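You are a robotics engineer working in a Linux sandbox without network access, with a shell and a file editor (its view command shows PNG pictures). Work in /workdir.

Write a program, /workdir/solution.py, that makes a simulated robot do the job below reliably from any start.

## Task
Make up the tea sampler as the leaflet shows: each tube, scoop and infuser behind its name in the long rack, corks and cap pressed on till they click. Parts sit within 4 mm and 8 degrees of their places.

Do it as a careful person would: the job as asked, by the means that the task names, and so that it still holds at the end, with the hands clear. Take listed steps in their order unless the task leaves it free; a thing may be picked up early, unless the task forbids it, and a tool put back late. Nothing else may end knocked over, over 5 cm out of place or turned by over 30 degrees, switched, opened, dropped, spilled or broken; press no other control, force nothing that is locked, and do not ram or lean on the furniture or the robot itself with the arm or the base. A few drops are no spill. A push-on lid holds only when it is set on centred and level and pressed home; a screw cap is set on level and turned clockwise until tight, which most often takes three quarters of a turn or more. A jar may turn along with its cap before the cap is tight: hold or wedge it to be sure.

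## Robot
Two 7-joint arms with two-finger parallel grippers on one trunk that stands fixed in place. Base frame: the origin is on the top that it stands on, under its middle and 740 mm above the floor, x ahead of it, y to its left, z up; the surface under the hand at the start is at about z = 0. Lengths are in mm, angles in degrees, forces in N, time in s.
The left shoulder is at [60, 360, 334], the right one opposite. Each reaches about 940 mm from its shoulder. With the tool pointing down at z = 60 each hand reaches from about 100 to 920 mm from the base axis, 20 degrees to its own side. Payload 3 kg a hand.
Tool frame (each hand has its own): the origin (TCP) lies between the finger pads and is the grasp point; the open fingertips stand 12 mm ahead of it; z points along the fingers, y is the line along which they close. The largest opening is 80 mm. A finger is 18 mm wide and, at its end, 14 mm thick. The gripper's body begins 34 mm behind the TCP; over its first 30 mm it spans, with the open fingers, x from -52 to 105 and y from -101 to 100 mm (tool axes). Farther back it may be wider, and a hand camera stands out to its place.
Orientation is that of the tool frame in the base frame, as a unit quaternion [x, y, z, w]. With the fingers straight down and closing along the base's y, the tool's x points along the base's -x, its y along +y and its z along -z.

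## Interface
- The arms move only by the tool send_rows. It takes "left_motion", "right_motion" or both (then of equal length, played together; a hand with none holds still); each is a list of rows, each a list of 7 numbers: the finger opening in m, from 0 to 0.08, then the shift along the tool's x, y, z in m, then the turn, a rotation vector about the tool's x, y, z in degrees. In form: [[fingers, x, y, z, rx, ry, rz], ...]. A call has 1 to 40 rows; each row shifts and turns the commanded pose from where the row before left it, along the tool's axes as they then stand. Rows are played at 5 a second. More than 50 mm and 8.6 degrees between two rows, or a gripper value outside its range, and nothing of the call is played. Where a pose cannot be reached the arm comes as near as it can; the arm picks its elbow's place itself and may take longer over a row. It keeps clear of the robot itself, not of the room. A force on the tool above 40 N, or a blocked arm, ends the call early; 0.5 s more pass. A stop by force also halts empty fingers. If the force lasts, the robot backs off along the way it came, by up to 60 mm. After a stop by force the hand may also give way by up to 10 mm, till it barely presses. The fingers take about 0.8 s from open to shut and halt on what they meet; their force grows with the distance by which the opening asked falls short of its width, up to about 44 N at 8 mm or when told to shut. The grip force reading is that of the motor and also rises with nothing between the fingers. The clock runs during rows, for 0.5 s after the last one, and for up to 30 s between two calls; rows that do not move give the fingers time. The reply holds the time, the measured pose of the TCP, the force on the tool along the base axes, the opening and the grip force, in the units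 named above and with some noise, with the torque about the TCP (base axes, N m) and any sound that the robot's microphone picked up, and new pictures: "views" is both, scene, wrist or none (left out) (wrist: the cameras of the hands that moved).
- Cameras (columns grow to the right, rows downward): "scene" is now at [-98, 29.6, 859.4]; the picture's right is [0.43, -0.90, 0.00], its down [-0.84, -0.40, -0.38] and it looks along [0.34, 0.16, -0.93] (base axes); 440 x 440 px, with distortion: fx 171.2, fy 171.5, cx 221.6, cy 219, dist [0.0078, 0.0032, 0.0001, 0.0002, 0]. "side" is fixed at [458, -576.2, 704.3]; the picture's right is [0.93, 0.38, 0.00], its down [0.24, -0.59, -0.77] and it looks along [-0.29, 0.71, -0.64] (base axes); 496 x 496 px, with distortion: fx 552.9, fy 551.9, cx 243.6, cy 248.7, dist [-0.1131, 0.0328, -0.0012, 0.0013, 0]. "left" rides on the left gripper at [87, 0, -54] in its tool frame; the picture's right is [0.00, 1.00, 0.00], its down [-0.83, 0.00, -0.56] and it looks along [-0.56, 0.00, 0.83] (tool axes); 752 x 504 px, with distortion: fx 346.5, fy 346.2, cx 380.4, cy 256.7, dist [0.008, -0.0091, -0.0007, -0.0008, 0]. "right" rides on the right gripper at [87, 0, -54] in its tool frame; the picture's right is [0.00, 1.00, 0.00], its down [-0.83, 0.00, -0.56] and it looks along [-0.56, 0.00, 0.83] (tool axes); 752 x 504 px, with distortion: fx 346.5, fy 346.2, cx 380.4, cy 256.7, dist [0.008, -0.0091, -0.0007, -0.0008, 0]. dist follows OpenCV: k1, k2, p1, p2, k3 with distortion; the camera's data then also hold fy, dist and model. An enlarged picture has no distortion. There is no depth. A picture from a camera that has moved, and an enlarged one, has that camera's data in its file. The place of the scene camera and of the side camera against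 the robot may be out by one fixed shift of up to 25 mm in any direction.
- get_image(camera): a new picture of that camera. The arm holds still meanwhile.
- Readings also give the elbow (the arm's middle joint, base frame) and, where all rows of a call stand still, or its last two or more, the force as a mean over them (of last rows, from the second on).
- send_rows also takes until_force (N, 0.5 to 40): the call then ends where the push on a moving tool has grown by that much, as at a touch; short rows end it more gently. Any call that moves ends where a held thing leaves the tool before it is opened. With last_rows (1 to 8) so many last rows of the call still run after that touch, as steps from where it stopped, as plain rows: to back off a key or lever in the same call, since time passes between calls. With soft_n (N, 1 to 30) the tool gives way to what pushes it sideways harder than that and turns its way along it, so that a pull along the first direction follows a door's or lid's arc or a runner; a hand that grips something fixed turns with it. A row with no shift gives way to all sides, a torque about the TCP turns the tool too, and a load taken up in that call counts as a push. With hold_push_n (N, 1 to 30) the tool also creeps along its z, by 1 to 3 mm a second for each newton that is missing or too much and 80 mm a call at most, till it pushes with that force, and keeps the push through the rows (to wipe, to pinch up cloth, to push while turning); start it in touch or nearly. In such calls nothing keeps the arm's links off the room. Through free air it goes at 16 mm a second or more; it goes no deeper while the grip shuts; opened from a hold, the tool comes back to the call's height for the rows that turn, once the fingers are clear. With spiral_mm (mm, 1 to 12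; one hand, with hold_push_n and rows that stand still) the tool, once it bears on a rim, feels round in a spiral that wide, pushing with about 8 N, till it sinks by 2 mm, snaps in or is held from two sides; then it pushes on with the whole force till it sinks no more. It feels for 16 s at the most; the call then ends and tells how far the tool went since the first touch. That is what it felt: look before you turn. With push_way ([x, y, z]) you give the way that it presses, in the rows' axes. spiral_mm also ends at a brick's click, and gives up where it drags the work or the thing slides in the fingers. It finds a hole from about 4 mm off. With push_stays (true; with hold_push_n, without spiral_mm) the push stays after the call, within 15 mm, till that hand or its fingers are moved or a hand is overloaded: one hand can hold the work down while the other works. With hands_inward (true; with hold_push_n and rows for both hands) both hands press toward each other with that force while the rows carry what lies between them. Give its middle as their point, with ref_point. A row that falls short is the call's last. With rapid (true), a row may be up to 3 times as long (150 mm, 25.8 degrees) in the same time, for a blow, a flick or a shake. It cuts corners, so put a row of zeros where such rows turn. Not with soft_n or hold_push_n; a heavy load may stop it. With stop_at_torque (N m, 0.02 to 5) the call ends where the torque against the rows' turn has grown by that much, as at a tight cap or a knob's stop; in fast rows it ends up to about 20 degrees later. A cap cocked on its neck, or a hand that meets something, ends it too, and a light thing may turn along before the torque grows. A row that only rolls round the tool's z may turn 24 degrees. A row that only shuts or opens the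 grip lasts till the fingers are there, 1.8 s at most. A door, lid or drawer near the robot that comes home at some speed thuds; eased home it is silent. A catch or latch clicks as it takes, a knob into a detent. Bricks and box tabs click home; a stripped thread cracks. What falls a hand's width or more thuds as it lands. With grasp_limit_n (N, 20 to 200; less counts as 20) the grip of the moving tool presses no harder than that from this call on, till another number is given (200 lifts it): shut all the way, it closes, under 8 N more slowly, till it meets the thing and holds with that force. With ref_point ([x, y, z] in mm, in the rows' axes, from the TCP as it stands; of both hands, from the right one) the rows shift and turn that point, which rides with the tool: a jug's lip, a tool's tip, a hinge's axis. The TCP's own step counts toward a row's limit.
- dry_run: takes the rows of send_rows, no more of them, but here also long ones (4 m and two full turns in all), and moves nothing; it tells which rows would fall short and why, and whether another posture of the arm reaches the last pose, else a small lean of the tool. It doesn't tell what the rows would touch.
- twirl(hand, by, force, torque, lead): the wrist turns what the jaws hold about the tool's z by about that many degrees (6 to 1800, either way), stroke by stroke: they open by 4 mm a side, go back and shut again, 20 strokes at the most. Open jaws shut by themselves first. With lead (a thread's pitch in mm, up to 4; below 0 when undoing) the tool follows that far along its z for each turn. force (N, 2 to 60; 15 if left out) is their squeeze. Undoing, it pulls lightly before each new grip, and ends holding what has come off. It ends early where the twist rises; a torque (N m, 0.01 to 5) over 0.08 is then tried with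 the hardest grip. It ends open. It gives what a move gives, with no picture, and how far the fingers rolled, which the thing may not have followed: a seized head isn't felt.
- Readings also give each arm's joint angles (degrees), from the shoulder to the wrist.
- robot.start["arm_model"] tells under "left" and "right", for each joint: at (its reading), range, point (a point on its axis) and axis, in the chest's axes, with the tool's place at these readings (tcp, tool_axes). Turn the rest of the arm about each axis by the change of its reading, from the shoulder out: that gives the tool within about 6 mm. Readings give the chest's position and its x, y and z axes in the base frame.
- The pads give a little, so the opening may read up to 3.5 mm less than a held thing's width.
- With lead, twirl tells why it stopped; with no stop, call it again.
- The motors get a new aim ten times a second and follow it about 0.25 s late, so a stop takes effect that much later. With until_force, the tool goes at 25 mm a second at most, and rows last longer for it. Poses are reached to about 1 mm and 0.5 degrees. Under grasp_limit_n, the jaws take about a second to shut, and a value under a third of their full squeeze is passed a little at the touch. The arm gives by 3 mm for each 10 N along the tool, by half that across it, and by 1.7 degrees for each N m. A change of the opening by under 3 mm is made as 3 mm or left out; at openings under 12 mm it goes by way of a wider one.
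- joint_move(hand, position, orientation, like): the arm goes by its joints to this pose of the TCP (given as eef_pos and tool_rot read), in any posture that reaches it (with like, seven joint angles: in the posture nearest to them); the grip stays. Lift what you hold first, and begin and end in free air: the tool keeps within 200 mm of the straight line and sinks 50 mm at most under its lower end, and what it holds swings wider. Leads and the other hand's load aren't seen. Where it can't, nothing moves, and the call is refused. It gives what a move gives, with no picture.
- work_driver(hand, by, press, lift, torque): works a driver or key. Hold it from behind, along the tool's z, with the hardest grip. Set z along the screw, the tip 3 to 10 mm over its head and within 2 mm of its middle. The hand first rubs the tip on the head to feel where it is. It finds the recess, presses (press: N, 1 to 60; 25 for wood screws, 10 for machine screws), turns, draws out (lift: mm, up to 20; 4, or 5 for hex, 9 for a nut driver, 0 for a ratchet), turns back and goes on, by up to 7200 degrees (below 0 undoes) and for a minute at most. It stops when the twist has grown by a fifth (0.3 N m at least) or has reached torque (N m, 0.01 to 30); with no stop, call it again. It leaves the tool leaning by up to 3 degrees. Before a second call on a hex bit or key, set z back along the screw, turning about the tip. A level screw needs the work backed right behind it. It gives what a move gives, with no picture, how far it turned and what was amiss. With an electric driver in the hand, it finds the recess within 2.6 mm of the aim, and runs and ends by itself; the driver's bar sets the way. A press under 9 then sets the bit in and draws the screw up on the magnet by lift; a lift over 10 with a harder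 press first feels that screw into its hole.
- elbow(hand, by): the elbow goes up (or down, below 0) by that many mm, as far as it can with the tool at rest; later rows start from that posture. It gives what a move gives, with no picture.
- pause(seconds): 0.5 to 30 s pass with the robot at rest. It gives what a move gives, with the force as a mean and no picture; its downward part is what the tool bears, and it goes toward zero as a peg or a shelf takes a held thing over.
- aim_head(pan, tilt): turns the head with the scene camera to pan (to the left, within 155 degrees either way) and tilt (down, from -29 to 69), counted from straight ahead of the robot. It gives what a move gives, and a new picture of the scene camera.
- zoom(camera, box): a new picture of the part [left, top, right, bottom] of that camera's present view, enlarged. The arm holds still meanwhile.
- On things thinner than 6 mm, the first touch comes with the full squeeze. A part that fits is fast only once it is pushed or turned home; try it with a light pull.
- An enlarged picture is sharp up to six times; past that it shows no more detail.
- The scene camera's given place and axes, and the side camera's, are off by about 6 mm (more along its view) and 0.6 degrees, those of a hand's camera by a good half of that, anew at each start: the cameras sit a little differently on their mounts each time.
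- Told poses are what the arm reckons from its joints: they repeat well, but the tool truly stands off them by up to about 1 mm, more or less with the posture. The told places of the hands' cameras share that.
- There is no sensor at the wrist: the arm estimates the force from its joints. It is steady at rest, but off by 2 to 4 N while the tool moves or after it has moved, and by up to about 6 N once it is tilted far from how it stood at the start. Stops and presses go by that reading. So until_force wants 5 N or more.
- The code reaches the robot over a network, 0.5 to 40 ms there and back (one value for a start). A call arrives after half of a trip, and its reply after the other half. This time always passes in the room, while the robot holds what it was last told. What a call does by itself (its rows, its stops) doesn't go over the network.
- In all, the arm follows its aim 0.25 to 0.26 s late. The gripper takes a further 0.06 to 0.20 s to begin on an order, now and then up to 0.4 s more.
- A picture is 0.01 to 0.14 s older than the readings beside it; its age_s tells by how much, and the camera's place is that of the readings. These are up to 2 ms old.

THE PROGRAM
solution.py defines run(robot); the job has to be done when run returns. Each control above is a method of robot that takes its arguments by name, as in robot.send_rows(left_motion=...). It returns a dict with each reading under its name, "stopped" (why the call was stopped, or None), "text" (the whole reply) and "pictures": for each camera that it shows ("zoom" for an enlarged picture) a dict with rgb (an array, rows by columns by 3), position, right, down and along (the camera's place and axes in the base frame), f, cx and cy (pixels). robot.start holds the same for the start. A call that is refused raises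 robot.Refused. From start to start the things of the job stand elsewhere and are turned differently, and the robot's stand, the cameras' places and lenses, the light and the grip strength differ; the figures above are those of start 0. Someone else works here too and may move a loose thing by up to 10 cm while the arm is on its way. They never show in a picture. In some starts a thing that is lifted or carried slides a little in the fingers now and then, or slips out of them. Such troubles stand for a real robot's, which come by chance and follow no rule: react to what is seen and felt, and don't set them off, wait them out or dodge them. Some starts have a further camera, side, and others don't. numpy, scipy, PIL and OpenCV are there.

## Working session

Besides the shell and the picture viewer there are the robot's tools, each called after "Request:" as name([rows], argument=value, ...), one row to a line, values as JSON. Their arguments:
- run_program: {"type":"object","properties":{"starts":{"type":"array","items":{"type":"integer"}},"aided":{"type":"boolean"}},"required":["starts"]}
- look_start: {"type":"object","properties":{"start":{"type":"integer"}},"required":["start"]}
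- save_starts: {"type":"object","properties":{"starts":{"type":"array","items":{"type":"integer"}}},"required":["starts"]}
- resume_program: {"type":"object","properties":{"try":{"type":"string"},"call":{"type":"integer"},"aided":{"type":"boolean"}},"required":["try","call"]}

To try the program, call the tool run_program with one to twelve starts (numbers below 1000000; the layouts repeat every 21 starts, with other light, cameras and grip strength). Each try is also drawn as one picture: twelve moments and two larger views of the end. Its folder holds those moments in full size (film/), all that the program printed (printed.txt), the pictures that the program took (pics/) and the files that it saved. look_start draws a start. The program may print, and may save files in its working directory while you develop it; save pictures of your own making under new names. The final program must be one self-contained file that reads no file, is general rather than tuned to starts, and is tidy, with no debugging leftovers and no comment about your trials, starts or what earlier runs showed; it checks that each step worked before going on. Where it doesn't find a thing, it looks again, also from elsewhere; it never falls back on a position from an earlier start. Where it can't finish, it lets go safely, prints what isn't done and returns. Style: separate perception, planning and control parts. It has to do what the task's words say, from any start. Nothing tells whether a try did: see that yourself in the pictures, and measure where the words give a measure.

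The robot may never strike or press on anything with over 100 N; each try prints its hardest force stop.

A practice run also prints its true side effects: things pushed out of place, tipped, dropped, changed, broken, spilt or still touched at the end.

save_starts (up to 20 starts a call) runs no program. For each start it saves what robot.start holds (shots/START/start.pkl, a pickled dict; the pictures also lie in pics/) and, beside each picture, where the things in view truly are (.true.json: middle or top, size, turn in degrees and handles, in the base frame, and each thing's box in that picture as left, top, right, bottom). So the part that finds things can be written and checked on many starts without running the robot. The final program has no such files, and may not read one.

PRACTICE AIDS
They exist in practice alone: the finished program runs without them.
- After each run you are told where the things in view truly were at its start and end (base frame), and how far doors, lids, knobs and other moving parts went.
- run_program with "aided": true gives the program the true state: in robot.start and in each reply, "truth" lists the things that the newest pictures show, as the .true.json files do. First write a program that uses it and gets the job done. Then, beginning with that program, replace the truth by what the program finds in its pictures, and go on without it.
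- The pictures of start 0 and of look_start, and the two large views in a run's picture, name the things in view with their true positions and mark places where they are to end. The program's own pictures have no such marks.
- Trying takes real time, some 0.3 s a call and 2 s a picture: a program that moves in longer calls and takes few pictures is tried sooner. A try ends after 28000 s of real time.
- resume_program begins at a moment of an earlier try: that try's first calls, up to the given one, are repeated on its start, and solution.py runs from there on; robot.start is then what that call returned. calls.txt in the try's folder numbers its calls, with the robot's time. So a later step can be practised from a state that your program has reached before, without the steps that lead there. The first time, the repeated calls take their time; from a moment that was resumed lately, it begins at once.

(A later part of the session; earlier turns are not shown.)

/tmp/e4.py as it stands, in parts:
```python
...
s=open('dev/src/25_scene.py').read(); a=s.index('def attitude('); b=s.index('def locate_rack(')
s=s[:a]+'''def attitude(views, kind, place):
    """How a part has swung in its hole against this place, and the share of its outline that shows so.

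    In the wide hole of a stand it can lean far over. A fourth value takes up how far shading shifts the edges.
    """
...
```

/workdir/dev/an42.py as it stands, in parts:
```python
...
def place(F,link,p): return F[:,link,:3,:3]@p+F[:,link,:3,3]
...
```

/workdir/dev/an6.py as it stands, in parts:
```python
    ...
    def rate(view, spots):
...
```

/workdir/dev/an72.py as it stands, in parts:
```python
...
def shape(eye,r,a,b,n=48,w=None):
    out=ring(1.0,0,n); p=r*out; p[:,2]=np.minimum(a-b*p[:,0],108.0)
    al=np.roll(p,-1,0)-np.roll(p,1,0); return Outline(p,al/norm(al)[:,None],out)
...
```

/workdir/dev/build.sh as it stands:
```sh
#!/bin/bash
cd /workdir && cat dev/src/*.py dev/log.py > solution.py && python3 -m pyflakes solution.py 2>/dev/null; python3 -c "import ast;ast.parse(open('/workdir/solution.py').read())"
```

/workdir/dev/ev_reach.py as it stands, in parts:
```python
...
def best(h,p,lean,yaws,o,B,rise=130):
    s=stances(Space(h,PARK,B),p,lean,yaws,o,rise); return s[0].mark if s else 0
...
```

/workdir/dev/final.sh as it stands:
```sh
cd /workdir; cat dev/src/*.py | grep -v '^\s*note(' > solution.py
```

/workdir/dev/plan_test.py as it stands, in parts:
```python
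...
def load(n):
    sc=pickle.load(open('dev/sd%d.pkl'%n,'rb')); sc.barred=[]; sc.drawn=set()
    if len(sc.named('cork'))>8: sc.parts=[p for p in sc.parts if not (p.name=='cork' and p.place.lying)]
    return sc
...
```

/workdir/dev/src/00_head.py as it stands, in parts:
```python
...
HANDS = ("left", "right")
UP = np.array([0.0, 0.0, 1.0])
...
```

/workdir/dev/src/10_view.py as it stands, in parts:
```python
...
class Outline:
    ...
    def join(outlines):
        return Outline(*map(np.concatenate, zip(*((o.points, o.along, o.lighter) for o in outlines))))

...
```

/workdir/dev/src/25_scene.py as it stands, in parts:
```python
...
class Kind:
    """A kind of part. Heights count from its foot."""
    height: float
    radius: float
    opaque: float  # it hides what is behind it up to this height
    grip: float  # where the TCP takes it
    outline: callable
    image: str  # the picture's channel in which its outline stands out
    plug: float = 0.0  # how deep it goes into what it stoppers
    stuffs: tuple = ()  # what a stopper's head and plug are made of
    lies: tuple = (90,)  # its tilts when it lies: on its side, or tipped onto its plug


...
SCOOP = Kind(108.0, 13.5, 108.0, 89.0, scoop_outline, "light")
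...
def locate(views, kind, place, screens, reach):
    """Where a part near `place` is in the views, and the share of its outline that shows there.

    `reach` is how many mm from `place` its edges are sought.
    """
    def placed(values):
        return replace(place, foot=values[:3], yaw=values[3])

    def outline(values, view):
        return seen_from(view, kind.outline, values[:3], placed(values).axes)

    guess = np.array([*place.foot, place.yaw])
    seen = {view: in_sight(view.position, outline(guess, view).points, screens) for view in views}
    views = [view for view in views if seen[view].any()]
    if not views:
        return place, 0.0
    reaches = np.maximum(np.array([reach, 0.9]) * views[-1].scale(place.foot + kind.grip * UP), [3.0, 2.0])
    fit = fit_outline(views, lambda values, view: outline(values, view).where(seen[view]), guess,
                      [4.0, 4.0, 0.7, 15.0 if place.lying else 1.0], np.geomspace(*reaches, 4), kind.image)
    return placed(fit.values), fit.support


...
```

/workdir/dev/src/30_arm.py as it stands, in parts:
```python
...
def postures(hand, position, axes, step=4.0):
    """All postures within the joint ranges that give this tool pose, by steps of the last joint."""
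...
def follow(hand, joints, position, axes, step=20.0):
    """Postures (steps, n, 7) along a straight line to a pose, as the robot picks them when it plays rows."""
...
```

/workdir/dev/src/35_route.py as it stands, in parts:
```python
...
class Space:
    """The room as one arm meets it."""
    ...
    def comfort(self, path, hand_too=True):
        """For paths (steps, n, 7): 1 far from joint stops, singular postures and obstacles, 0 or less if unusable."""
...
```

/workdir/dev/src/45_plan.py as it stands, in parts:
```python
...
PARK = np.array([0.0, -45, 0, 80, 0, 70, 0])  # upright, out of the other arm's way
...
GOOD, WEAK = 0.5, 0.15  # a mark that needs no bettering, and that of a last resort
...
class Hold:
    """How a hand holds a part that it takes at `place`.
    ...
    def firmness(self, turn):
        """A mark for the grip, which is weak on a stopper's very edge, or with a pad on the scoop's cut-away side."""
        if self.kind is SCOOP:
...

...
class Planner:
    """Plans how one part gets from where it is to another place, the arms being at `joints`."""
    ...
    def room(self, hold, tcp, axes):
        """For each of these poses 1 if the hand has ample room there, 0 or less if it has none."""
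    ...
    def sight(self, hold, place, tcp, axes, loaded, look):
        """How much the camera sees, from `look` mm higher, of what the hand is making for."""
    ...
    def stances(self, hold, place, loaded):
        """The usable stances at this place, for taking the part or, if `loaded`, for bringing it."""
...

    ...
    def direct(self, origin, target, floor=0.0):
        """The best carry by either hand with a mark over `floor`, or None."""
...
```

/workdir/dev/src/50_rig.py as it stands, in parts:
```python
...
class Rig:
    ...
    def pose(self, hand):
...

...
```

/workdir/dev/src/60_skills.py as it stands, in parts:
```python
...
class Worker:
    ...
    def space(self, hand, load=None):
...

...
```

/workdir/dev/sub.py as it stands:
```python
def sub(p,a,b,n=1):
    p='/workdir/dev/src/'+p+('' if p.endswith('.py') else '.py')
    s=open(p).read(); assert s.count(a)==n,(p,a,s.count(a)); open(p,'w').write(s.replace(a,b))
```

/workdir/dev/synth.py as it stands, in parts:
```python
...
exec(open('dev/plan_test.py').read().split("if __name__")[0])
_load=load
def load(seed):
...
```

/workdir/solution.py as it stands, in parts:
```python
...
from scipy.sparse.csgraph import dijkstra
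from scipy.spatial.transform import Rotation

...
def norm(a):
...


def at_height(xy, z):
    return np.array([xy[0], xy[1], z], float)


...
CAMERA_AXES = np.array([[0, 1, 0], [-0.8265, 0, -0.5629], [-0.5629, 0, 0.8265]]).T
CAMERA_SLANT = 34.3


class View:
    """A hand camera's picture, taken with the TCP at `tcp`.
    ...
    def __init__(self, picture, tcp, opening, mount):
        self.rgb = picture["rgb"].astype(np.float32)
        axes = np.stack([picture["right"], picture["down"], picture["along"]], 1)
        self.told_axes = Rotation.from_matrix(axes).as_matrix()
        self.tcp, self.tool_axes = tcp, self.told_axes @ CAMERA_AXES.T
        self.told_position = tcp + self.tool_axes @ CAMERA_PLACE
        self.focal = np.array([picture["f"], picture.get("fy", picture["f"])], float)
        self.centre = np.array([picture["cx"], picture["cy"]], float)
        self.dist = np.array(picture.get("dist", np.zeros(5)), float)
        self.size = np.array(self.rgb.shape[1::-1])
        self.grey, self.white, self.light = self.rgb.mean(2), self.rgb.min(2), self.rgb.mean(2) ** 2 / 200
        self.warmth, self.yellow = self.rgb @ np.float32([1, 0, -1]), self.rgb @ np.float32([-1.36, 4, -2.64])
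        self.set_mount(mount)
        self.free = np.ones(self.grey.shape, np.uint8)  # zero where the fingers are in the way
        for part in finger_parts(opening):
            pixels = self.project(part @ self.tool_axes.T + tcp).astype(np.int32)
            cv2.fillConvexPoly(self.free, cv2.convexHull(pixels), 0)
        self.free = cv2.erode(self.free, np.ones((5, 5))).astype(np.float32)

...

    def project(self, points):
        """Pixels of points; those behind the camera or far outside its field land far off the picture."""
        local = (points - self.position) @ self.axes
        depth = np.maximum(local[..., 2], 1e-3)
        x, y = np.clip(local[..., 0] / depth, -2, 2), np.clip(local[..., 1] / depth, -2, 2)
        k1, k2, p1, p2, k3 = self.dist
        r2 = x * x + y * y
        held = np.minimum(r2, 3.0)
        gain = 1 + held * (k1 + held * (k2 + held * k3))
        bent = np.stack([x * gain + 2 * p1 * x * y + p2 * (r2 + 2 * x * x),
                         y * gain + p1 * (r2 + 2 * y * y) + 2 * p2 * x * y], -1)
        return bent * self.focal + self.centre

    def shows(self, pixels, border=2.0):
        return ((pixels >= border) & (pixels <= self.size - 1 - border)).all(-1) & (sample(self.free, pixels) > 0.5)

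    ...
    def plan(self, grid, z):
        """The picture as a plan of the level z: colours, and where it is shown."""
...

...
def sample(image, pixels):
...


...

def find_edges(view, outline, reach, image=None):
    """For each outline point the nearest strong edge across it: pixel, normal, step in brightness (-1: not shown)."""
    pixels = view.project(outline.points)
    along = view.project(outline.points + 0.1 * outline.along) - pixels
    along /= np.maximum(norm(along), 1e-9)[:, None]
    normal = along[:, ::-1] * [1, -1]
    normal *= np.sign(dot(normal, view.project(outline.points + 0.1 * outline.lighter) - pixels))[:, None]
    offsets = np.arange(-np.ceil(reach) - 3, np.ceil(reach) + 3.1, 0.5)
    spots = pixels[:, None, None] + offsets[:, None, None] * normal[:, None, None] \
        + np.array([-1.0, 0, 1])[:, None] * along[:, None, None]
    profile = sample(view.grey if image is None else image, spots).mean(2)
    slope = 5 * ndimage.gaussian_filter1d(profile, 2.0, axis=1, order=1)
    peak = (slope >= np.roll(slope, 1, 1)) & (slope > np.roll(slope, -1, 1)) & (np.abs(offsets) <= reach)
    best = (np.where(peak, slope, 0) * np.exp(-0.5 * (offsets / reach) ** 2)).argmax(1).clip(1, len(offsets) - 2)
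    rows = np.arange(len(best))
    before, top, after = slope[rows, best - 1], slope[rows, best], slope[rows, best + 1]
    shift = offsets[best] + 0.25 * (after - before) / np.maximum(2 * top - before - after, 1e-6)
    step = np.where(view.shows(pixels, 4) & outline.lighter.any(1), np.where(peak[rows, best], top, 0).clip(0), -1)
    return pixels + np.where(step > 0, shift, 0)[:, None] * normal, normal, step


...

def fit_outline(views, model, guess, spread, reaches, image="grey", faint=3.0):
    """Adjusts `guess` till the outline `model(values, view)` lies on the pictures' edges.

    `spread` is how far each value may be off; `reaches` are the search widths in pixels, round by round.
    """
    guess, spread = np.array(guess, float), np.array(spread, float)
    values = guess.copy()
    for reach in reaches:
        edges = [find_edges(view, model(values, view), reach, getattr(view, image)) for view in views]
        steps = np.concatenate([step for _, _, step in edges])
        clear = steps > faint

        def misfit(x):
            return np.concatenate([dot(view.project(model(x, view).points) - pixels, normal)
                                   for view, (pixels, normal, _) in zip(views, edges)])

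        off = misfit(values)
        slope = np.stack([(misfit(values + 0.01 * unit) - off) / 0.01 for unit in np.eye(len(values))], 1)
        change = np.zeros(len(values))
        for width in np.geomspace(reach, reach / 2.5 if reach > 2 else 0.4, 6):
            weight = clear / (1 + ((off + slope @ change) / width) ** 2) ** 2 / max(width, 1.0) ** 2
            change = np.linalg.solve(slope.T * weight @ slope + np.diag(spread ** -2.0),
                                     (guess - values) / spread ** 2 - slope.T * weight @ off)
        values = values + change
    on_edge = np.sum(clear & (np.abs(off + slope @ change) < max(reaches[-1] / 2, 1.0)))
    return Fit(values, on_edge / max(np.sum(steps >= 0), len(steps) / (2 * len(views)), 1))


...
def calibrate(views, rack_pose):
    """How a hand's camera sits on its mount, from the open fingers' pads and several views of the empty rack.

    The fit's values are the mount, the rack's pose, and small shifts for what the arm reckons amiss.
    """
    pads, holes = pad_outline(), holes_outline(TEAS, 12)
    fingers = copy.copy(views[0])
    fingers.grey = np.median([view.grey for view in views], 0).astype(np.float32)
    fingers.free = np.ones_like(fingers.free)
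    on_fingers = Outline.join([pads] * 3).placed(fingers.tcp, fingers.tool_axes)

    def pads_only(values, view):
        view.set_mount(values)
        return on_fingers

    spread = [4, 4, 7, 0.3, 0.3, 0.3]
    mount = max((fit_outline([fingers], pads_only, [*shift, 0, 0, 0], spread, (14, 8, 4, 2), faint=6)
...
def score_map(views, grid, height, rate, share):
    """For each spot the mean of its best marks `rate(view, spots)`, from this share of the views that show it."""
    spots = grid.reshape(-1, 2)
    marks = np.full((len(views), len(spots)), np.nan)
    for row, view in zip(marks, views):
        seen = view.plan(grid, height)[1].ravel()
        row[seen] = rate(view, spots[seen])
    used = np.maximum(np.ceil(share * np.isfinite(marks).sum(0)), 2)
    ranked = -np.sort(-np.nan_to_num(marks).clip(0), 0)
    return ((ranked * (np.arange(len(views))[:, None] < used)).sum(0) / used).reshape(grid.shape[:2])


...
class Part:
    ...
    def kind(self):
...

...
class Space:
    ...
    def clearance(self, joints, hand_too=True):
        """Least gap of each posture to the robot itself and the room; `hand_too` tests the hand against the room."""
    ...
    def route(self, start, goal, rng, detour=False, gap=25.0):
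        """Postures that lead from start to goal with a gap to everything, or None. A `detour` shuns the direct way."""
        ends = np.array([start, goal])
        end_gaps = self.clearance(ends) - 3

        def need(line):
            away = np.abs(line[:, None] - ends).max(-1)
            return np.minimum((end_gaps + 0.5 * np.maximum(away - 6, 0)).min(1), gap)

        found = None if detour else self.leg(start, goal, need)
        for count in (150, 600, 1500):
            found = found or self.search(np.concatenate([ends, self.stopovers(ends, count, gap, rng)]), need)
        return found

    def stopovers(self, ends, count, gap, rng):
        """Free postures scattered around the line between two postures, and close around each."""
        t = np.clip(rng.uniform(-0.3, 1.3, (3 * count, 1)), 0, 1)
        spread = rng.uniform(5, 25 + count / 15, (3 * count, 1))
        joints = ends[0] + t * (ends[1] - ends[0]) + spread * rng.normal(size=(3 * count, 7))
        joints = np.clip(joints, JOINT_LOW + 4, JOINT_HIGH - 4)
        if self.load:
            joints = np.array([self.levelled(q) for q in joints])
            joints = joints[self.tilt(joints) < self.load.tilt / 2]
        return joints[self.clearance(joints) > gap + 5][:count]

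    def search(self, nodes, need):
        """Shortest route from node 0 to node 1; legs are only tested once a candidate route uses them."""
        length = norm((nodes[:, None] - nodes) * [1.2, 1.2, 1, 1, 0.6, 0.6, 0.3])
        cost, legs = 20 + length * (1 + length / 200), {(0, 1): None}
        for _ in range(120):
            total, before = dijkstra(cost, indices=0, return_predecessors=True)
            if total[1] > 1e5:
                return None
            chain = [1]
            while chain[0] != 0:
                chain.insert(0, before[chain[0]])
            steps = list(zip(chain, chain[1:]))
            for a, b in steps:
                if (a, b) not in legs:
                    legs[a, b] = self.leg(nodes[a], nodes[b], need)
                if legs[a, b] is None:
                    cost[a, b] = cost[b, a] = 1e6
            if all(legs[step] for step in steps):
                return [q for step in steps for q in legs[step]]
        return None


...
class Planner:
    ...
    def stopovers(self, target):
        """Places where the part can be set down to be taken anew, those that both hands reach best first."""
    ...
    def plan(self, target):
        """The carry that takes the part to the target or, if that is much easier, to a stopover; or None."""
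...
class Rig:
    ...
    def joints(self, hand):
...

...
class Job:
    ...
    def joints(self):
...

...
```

```bash
cd /workdir; cat > /tmp/e.py <<'E'
import sys; sys.path.insert(0,'dev')
from sub import sub
sub('20_find','''        seen = view.plan(grid, height)[1].ravel()
        row[seen] = rate(view, spots[seen])
''','''        seen = np.flatnonzero(view.plan(grid, height)[1])
        for batch in batches(seen, 4000):
            row[batch] = rate(view, spots[batch])
''')
sub('00_head','''def at_height(xy, z):''','''def batches(items, size):
    """Slices of a long array, to keep the memory in use small."""
    return [items[i:i + size] for i in range(0, len(items), size)]


def at_height(xy, z):''')
sub('35_route','''        return joints[self.clearance(joints) > gap + 5][:count]
''','''        return np.concatenate([ends[:0]] + [batch[self.clearance(batch) > gap + 5] for batch in batches(joints, 200)])[:count]
''')
sub('35_route','''        length = norm((nodes[:, None] - nodes) * [1.2, 1.2, 1, 1, 0.6, 0.6, 0.3])
''','''        length = squareform(pdist(nodes * [1.2, 1.2, 1, 1, 0.6, 0.6, 0.3]))
''')
sub('35_route','''np.concatenate([ends, self.stopovers(ends, count, gap, rng)])''','''np.array([*ends, *self.stopovers(ends, count, gap, rng)])''')
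sub('35_route','''        return np.concatenate([ends[:0]] + [batch[self.clearance(batch) > gap + 5] for batch in batches(joints, 200)])[:count]
''','''        return [q for batch in batches(joints, 200) for q in batch[self.clearance(batch) > gap + 5]][:count]
''')
sub('00_head','''from scipy.spatial.transform''','''from scipy.spatial.distance import pdist, squareform
from scipy.spatial.transform''')
sub('10_view','''        self.grey, self.white, self.light = self.rgb.mean(2), self.rgb.min(2), self.rgb.mean(2) ** 2 / 200
        self.warmth, self.yellow = self.rgb @ np.float32([1, 0, -1]), self.rgb @ np.float32([-1.36, 4, -2.64])
''','''        self.channels = {}
''')
sub('10_view','''    def project(self, points):''','''    def channel(self, name):
        if name not in self.channels:
            self.channels[name] = CHANNELS[name](self.rgb)
        return self.channels[name]

    def project(self, points):''')
sub('10_view','''CAMERA_SLANT = 34.3
''','''CAMERA_SLANT = 34.3
CHANNELS = {"grey": lambda rgb: rgb.mean(2), "white": lambda rgb: rgb.min(2), "light": lambda rgb: rgb.mean(2) ** 2 / 200,
            "warmth": lambda rgb: rgb @ np.float32([1, 0, -1]), "yellow": lambda rgb: rgb @ np.float32([-1.36, 4, -2.64])}
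''')
sub('10_view','''CHANNELS = {"grey": lambda rgb: rgb.mean(2), "white": lambda rgb: rgb.min(2), "light": lambda rgb: rgb.mean(2) ** 2 / 200,
            "warmth": lambda rgb: rgb @ np.float32([1, 0, -1]), "yellow": lambda rgb: rgb @ np.float32([-1.36, 4, -2.64])}
''','''CHANNELS = {"grey": lambda rgb: rgb.mean(2),
            "light": lambda rgb: rgb.mean(2) ** 2 / 200,
            "white": lambda rgb: rgb.min(2),
            "warmth": lambda rgb: rgb @ np.float32([1, 0, -1]),
            "yellow": lambda rgb: rgb @ np.float32([-1.36, 4, -2.64])}
''')
sub('10_view','''np.ones(self.grey.shape, np.uint8)''','''np.ones(self.rgb.shape[:2], np.uint8)''')
sub('10_view','''cv2.erode(self.free, np.ones((5, 5))).astype(np.float32)''','''cv2.erode(self.free, np.ones((5, 5)))''')
sub('10_view','''(sample(self.free, pixels) > 0.5)''','''(sample(self.free, pixels) > 0)''')
sub('10_view','''def find_edges(view, outline, reach, image=None):''','''def find_edges(view, outline, reach, channel):''')
sub('10_view','''sample(view.grey if image is None else image, spots)''','''sample(view.channel(channel), spots)''')
sub('10_view','''reaches, image="grey", faint''','''reaches, channel="grey", faint''')
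sub('10_view','''reach, getattr(view, image))''','''reach, channel)''')
sub('15_shapes','''    fingers.grey = np.median([view.grey for view in views], 0).astype(np.float32)
''','''    fingers.channels = {"grey": np.median([view.channel("grey") for view in views], 0).astype(np.float32)}
''')
sub('25_scene','''    image: str  # the picture's channel in which its outline stands out''','''    channel: str  # where in a picture its outline stands out''')
E
python /tmp/e.py; sed -i 's/kind\.image/kind.channel/' dev/src/25_scene.py; grep -n "\.grey\|\.image\b\|\.white\|\.light\b" dev/src/*.py | cut -c1-140; OMP_NUM_THREADS=1 python dev/replay.py runs/032_start168 60; sh dev/final.sh; awk 'length>120' solution.py; python dev/lint.py
```

```text
dev/src/20_find.py:39:        self.white = white / np.maximum(sum(shown for _, shown in plans), 1)
dev/src/20_find.py:40:        self.bare, self.known = np.zeros((2,) + self.white.shape, bool)
dev/src/20_find.py:64:    grid, white, bare = (plan[::2, ::2].astype(np.float32) for plan in (ground.grid, ground.white, ground.bare))
base 134
find_rack held 29 peak 47 rss 186 maxrss 187 cpu 0.9
calibrate held 52 peak 74 rss 203 maxrss 217 cpu 1.7
calibrate held 70 peak 92 rss 221 maxrss 236 cpu 1.7
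Ground held 75 peak 125 rss 251 maxrss 271 cpu 0.4
find_leaflets held 81 peak 106 rss 255 maxrss 271 cpu 0.5
read_stands held 81 peak 121 rss 253 maxrss 272 cpu 3.8
read_stoppers held 90 peak 139 rss 258 maxrss 288 cpu 21.8
end at 61 send_rows
rss 223 maxrss 288 held/peak [6, 139]
mari [ 233.98 -215.55] mint [ 232.21 -157.58] cinn [230.44 -99.61] cham [ 301.95 -213.48] rose [175.6  464.33] rose [179.76 522.18] lave [183.93 580.03] corn [251.75 575.15] scoo [247.59 517.3 ] infu [ 300.18 -155.51] cork [355.01  61.48] cork [388.73 483.05] cork [ 112.95 -119.58] cork [ 440. -120.] cork [297.81 180.53] cork [75.23 60.73] cork [297.25 258.23] cap [ 60.91 -80.34] cork [ 16.49 223.2 ]     best = fit_outline(views, outline, [*best.values, *[0] * wobbles], spread + [0.6] * wobbles, (3, 2, 2), kind.channel)
```

```bash
cd /workdir; cat > /tmp/e.py <<'E'
import sys; sys.path.insert(0,'dev')
from sub import sub
sub('25_scene','''    best = fit_outline(views, outline, [*best.values, *[0] * wobbles], spread + [0.6] * wobbles, (3, 2, 2), kind.channel)
''','''    best = fit_outline(views, outline, np.pad(best.values, (0, wobbles)), spread + [0.6] * wobbles, (3, 2, 2),
                       kind.channel)
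''')
E
python /tmp/e.py; sh dev/final.sh; awk 'length>120' solution.py; (OMP_NUM_THREADS=1 nohup python dev/synth.py $(seq 1042 1083) > /tmp/synth2.txt 2>&1 &) ; sleep 560; cut -c1-200 /tmp/synth1.txt /tmp/synth2.txt
```

```text
1000: 13 238 kL-35(0.44) scL-55(0.20)
1001: 14 379 
1002: 15 382 scL-25(0.33) caL25>
1003: 16 491 roL55(0.34) kL-35(0.37) scL-35(0.20)
1004: 17 343 caR20! kL-55(4, 3)(0.46)>
1005: 18 559 kR20(0.38)
1006: 19 201 caL15>
1007: 20 104 
1008: 0 290 roL50(0.40) kR-5(0.35) scL-60(0.15) caL>
1009: 1 92 
1010: 2 251 scL-25(0.25)
1011: 3 222 laL50(0.45)
1042: 13 171 scL20(0.03)
1043: 14 126 kR-55(8, 3)>
1044: 15 217 kR30(8, 3)(0.30)! kL-55>
```

```bash
cd /workdir; ls /tmp/hard_*; cat > /tmp/a.py <<'E'
import sys; F=sys.argv[1]
exec(open('dev/plan_test.py').read().split("if __name__")[0])
sc,part,target=pickle.load(open(F,'rb')); J={h:PARK for h in HANDS}
print(sc.rack,part.place.foot,part.place.yaw,target.foot,target.yaw)
P=Planner(sc,part,J); t=time.time(); c=P.direct(part.place,target); print(c.hold.key,c.pick.turn,c.put.turn,c.pick.mark,c.put.mark,time.time()-t)
for holds in P.holds(part.place,False,False):
  for h in holds:
    a=P.stances(h,part.place,False); b=P.stances(h,target,True)
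    f=lambda S:{int(t):round(float(max(s.mark for s in S if s.turn==t)),2) for t in sorted({s.turn for s in S})}
    if a and b: print(h.key[:2],'pick',f(a),'put',f(b))
E
OMP_NUM_THREADS=1 python /tmp/a.py /tmp/hard_1042_scoop_*.pkl | cut -c1-420
```

```text
/tmp/hard_1042_scoop_16.pkl
[269.99 108.66 -79.95] [354.69 462.4    6.  ] 196.55694807556782 [241.53 269.16  12.  ] -169.94619951590448
('left', 20, False, (0, 0)) -22.5 -67.5 0.7142857142857143 0.02636788238664321 70.10803580284119
('left', 20) pick {-165: 0.05, -157: 0.08, -67: 0.07, -60: 0.15, -52: 0.24, -45: 0.33, -37: 0.41, -30: 0.5, -22: 1.0, -15: 1.0, -7: 1.0, 0: 1.0, 7: 1.0, 15: 1.0, 22: 1.0, 30: 0.5, 37: 0.41, 45: 0.33, 52: 0.24, 60: 0.15, 67: 0.07, 112: 0.07} put {-67: 0.03}
```

```bash
cd /workdir; cat > /tmp/b.py <<'E'
import sys; F=sys.argv[1]
exec(open('dev/plan_test.py').read().split("if __name__")[0])
sc,part,target=pickle.load(open(F,'rb')); J={h:PARK for h in HANDS}
P=Planner(sc,part,J); space=Space('left',PARK,P.solids)
print('     '+''.join('%5d'%t for t in range(-180,180,15)))
for lean in (-75,-60,-45,-30,-15,0,15,20,30,45,60,75):
    h=Hold('left',part.kind,part.place,lean); row=''
    for turn in range(-180,180,15):
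        tcp,ax=h.pose(target,turn); r=P.room(h,tcp[None],ax[None])[0]; q=postures('left',tcp,ax)
        c=space.comfort(q[None],False).max() if len(q) else -9
        row+=' '+('R%1d'%min(r*10,9) if r>0 else '. ')+('C%1d'%min(c*10,9) if c>0 else '. ' if len(q) else 'x ')
    print('%4d '%lean+row)
E
OMP_NUM_THREADS=1 python /tmp/b.py /tmp/hard_1042_scoop_*.pkl; cut -c1-200 /tmp/synth1.txt /tmp/synth2.txt | tail -n +13
```

```text
      -180 -165 -150 -135 -120 -105  -90  -75  -60  -45  -30  -15    0   15   30   45   60   75   90  105  120  135  150  165
 -75  . C9 . C9 . C9 . C9 . C9 . C4 . .  . .  . .  . .  . .  . .  . .  . C0 . C2 . C6 . C0 . .  . .  . .  . C0 . C8 . C9 . C9
 -60  . C9 . C9 . C9 . C9 . C3 . C0 . C2 . .  . .  . x  . x  . .  . .  . C1 . .  . C1 . C3 . .  . .  . .  . C3 . C9 . C9 . C9
 -45  . C9 . C8 . C5 . C2 . C0 . C5 . C1 . .  . x  . x  . x  . x  . .  . C1 . C4 . C0 . C1 . C4 . C6 . C7 . C9 . C9 . C9 . C9
 -30  . C3 . C2 . .  . C1 . C5 . C5 . .  R9.  R9x  . x  . x  . x  . .  . .  . C4 . C5 . C1 . C0 . C1 . C4 . C3 . C4 . C4 . C4
 -15  . C0 . C1 . C3 . C5 . C6 . C3 R9.  R9.  R9C0 . C1 . C1 . C0 . .  . .  . C1 . C4 R0C5 R0C3 R0C2 R0C0 R0.  . .  . .  . . 
   0  . C4 . C4 . C4 . C4 . C4 R6C4 R9C4 R9C4 R9C4 R0C4 . C4 . C4 . C4 . C4 . C4 . C4 . C4 R6C4 R9C4 R9C4 R9C4 R0C4 . C4 . C4
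  15  . .  . C0 . C3 . C6 R0C5 . C3 . C2 . C0 R0.  . .  . .  . .  . C0 . C1 . C3 . C5 . C6 . C3 R9.  R9.  . C0 . C1 . C1 . C0
  20  . .  . .  . C2 . C7 . C4 . C1 . .  . C0 . C1 . .  . .  . .  . .  . .  . C1 . C4 . C7 . C3 R6.  R9.  . .  . x  . x  . . 
  30  . .  . .  . C4 . C5 . C1 . C0 . C1 . C4 . C2 . C3 . C3 . C3 . C3 . C2 . .  . C1 . C5 . C5 . .  R9.  . x  . x  . x  . x 
  45  . .  . C1 . C4 . C1 . C1 . C4 . C6 . C7 . C9 . C9 . C9 . C9 . C9 . C8 . C5 . C2 . C0 . C5 . C1 . .  . x  . x  . x  . x 
  60  . .  . C1 . .  . C1 . C3 . .  . .  . .  . C3 . C9 . C9 . C9 . C9 . C9 . C9 . C8 . C3 . C0 . C2 . .  . .  . x  . x  . . 
  75  . .  . C0 . C2 . C6 . C0 . .  . .  . .  . C0 . C8 . C9 . C9 . C9 . C9 . C9 . C9 . C8 . C4 . .  . .  . .  . .  . .  . . 
1042: 13 171 scL20(0.03)
1043: 14 126 kR-55(8, 3)>
1044: 15 217 kR30(8, 3)(0.30)! kL-55>
```

```bash
cd /workdir; cat > /tmp/b.py <<'E'
import sys; F=sys.argv[1]
exec(open('dev/plan_test.py').read().split("if __name__")[0])
sc,part,target=pickle.load(open(F,'rb')); J={h:PARK for h in HANDS}
P=Planner(sc,part,J); space=Space('left',PARK,P.solids)
f=lambda S:{int(t):round(float(max(s.mark for s in S if s.turn==t)),2) for t in sorted({s.turn for s in S})}
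for lean in (0,-15,10):
    h=Hold('left',part.kind,part.place,lean)
    print(lean,'pick',len(f(P.stances(h,part.place,False))),'put',f(P.stances(h,target,True)))
h=Hold('left',part.kind,part.place,0)
for turn in (-75,90,105):
    tcp,ax=h.pose(target,turn); q=postures('left',tcp,ax); c=space.comfort(q[None],False); q=q[np.argsort(-c)[:3]]
    print(turn,[P.sight(h,target,tcp,ax,True,l) for l in (80,58,40)])
    path=follow('left',q,tcp+80*UP,ax,step=20.)
    for k in range(3): print(q[k].round(),path[-1,k].round(),space.comfort(path[:,k][None],False).round(2),space.clearance(path[:,k],False).round())
E
OMP_NUM_THREADS=1 python /tmp/b.py /tmp/hard_1042_scoop_*.pkl
```

```text
0 pick 38 put {}
-15 pick 22 put {}
10 pick 24 put {}
-75 [np.float64(0.0), np.float64(0.0), np.float64(0.0)]
[ -73.  -13.   87.  164. -142.  -21.  -88.] [ -40.  -27.   52.  162. -146.  -40.  -83.] [ 0.39  0.15 -0.21 -0.56] [19. 21. 18. 10.]
[ 107.   13.  -93.  164. -142.  -21.  -88.] [ 140.   27. -128.  162. -146.  -40.  -83.] [ 0.39  0.15 -0.21 -0.56] [19. 21. 18. 10.]
[-54.  13.  94. 164. 141. -21.  12.] [-86.  27. 127. 163. 146. -40.   7.] [ 0.39  0.14 -0.23 -0.58] [19. 21. 26. 27.]
90 [np.float64(1.0), np.float64(0.6666666666666666), np.float64(0.1111111111111111)]
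[ 107.   13.  -94.  164. -141.  -21.   76.] [ 138.   28. -127.  163. -145.  -41.   80.] [ 0.39  0.26 -0.04 -0.33 -0.61] [19. 19. 11.  2. -5.]
[ -73.  -13.   86.  164. -141.  -21.   76.] [ -42.  -28.   53.  163. -145.  -41.   80.] [ 0.39  0.26 -0.04 -0.33 -0.61] [19. 19. 11.  2. -5.]
[ -54.   13.   93.  164.  142.  -21. -184.] [ -86.   27.  127.  163.  145.  -40. -188.] [ 0.39  0.28 -0.02 -0.31 -0.59] [19. 20. 23. 23. 20.]
105 [np.float64(1.0), np.float64(0.6666666666666666), np.float64(0.1111111111111111)]
[ -73.  -13.   87.  164. -142.  -21.   92.] [ -40.  -27.   52.  162. -146.  -40.   97.] [ 0.39  0.15 -0.21 -0.56] [19. 21. 18. 10.]
[ 107.   13.  -93.  164. -142.  -21.   92.] [ 140.   27. -128.  162. -146.  -40.   97.] [ 0.39  0.15 -0.21 -0.56] [19. 21. 18. 10.]
[ 126.  -13.  -86.  164.  141.  -21. -168.] [  94.  -27.  -53.  163.  146.  -40. -173.] [ 0.39  0.14 -0.23 -0.58] [19. 21. 26. 27.]
```

```bash
cd /workdir; cat > /tmp/b.py <<'E'
import sys; F=sys.argv[1]
exec(open('dev/plan_test.py').read().split("if __name__")[0])
sc,part,target=pickle.load(open(F,'rb')); J={h:PARK for h in HANDS}; part.name='scoop'
P=Planner(sc,part,J); space=Space('left',PARK,P.solids)
f=lambda S:{int(t):round(float(max(s.mark for s in S if s.turn==t)),2) for t in sorted({s.turn for s in S})}
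for up in (5,9):
  for lean in (-20,-15,-10,10,15,20,25):
    h=Hold('left',part.kind,part.place,lean,tip=(0,up))
    print(up,lean,'put',f(P.stances(h,target,True)))
E
OMP_NUM_THREADS=1 python /tmp/b.py /tmp/hard_1042_scoop_*.pkl
```

```text
5 -20 put {112: 0.03, 120: 0.11}
5 -15 put {}
5 -10 put {}
5 10 put {}
5 15 put {}
5 20 put {-67: 0.03, -60: 0.11}
5 25 put {-67: 0.08}
9 -20 put {112: 0.03, 120: 0.11}
9 -15 put {}
9 -10 put {}
9 10 put {}
9 15 put {}
9 20 put {-67: 0.03, -60: 0.11}
9 25 put {-67: 0.25, -60: 0.04}
```

```bash
cd /workdir; cat > /tmp/e.py <<'E'
import sys; sys.path.insert(0,'dev')
from sub import sub
sub('45_plan','''TIP_HOLDS = ((0, 0), (4, 3), (8, -3), (8, 3), (4, 9))  # mm back and up: in a tight spot the fingertips take a stopper
''','''# How far back and up from its usual grip a part is taken. In a tight spot the fingertips will do, or even its very top.
USUAL, TIP_HOLDS, TOP_HOLDS = (0, 0), [(4, 3), (8, -3), (8, 3)], {"cork": (4, 9), "cap": (4, 9), "scoop": (0, 9)}
''')
sub('45_plan','''righting=False, tip=(0, 0)):''','''righting=False, tip=USUAL):''')
sub('45_plan','''        self.key = hand, lean, righting, tip
''','''        self.key, self.last_resort = (hand, lean, righting, tip), tip in TOP_HOLDS.values()
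''')
sub('45_plan','''        if self.kind is SCOOP:
            return np.interp(90 - abs(90 - abs(turn)), [22.5, 30, 60, 75], [1, GOOD, WEAK, 0])
        return WEAK if self.tip is TIP_HOLDS[-1] else 1.0
''','''        if self.kind is SCOOP:
            marks = [1, 0, 0, 0] if self.last_resort else [1, GOOD, WEAK, 0]
            return np.interp(90 - abs(90 - abs(turn)), [22.5, 30, 60, 75], marks)
        return WEAK if self.last_resort else 1.0
''')
sub('45_plan','''        for holds in self.holds(origin, turn > 0, not target.hole) if turn < 180 else []:
            if max(best.mark if best else 0, floor) >= min(GOOD, holds[0].firmness(0)):
''','''        for holds in self.holds(origin, turn > 0, not (self.part.kind.plug and target.hole)) if turn < 180 else []:
            if max(best.mark if best else 0, floor) >= (WEAK if holds[0].last_resort else GOOD):
''')
sub('45_plan','''        for tip in TIP_HOLDS if tips_too and self.part.kind.plug and not place.tilt else TIP_HOLDS[:1]:
''','''        tips = [USUAL]
        if tips_too and not place.tilt and self.part.name in TOP_HOLDS:
            tips += (TIP_HOLDS if self.part.kind.plug else []) + [TOP_HOLDS[self.part.name]]
        for tip in tips:
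''')
sub('45_plan','''            if best >= min(GOOD, holds[0].firmness(0)):
''','''            if best >= (WEAK if holds[0].last_resort else GOOD):
''')
E
python /tmp/e.py; cat >> dev/synth.py <<'E'
E
sed -i "s/^_load=load/_load=load; GOOD=FAIR=0.17/" dev/synth.py; OMP_NUM_THREADS=1 python dev/synth.py 1042 1002 1008 & OMP_NUM_THREADS=1 python dev/plan_test.py 21 25; wait
```

```text
1042: 13 85 miR15(0.36) laL15(0.50) kL15(0.42) kR15(0.37) kL(0.22) scL30(0.18)
1002: 15 72 roR30(0.40) laL15(0.36) maR(0.35) coL(0.37) kL30(0.29) scL-30(0.20) caR100(0.06)
0 188 kL> kR30(8, 3)(0.46)> kR30(0.49) kR-25(0.38) scL-55(0.15)
1008: 0 99 miR15(0.40) roL-40(0.18) laL30(0.45) maL15(0.37) coL15(0.45) roL-30(0.19) kR(0.35) kR-5(0.35) kR15(0.45) scL-60(0.15) caL60(0.16)
4 145 kR30(4, 3)> scL-25(0.26)
```

```bash
cd /workdir
sh dev/final.sh; awk 'length>120' solution.py; python dev/lint.py; OMP_NUM_THREADS=1 python dev/replay.py runs/032_start168 60 | tail -2 | cut -c1-200; sh dev/build.sh; rm -f /tmp/hard_*; (OMP_NUM_THREADS=1 nohup nice -n 19 python dev/synth.py $(seq 1012 1041) $(seq 1046 1100) > /tmp/synth3.txt 2>&1 &)
```

```text
rss 221 maxrss 286 held/peak [6, 139]
mari [ 233.98 -215.55] mint [ 232.21 -157.58] cinn [230.44 -99.61] cham [ 301.95 -213.48] rose [175.6  464.33] rose [179.76 522.18] lave [183.93 580.03] corn [251.75 575.15] scoo [247.59 517.3 ] infu 
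```

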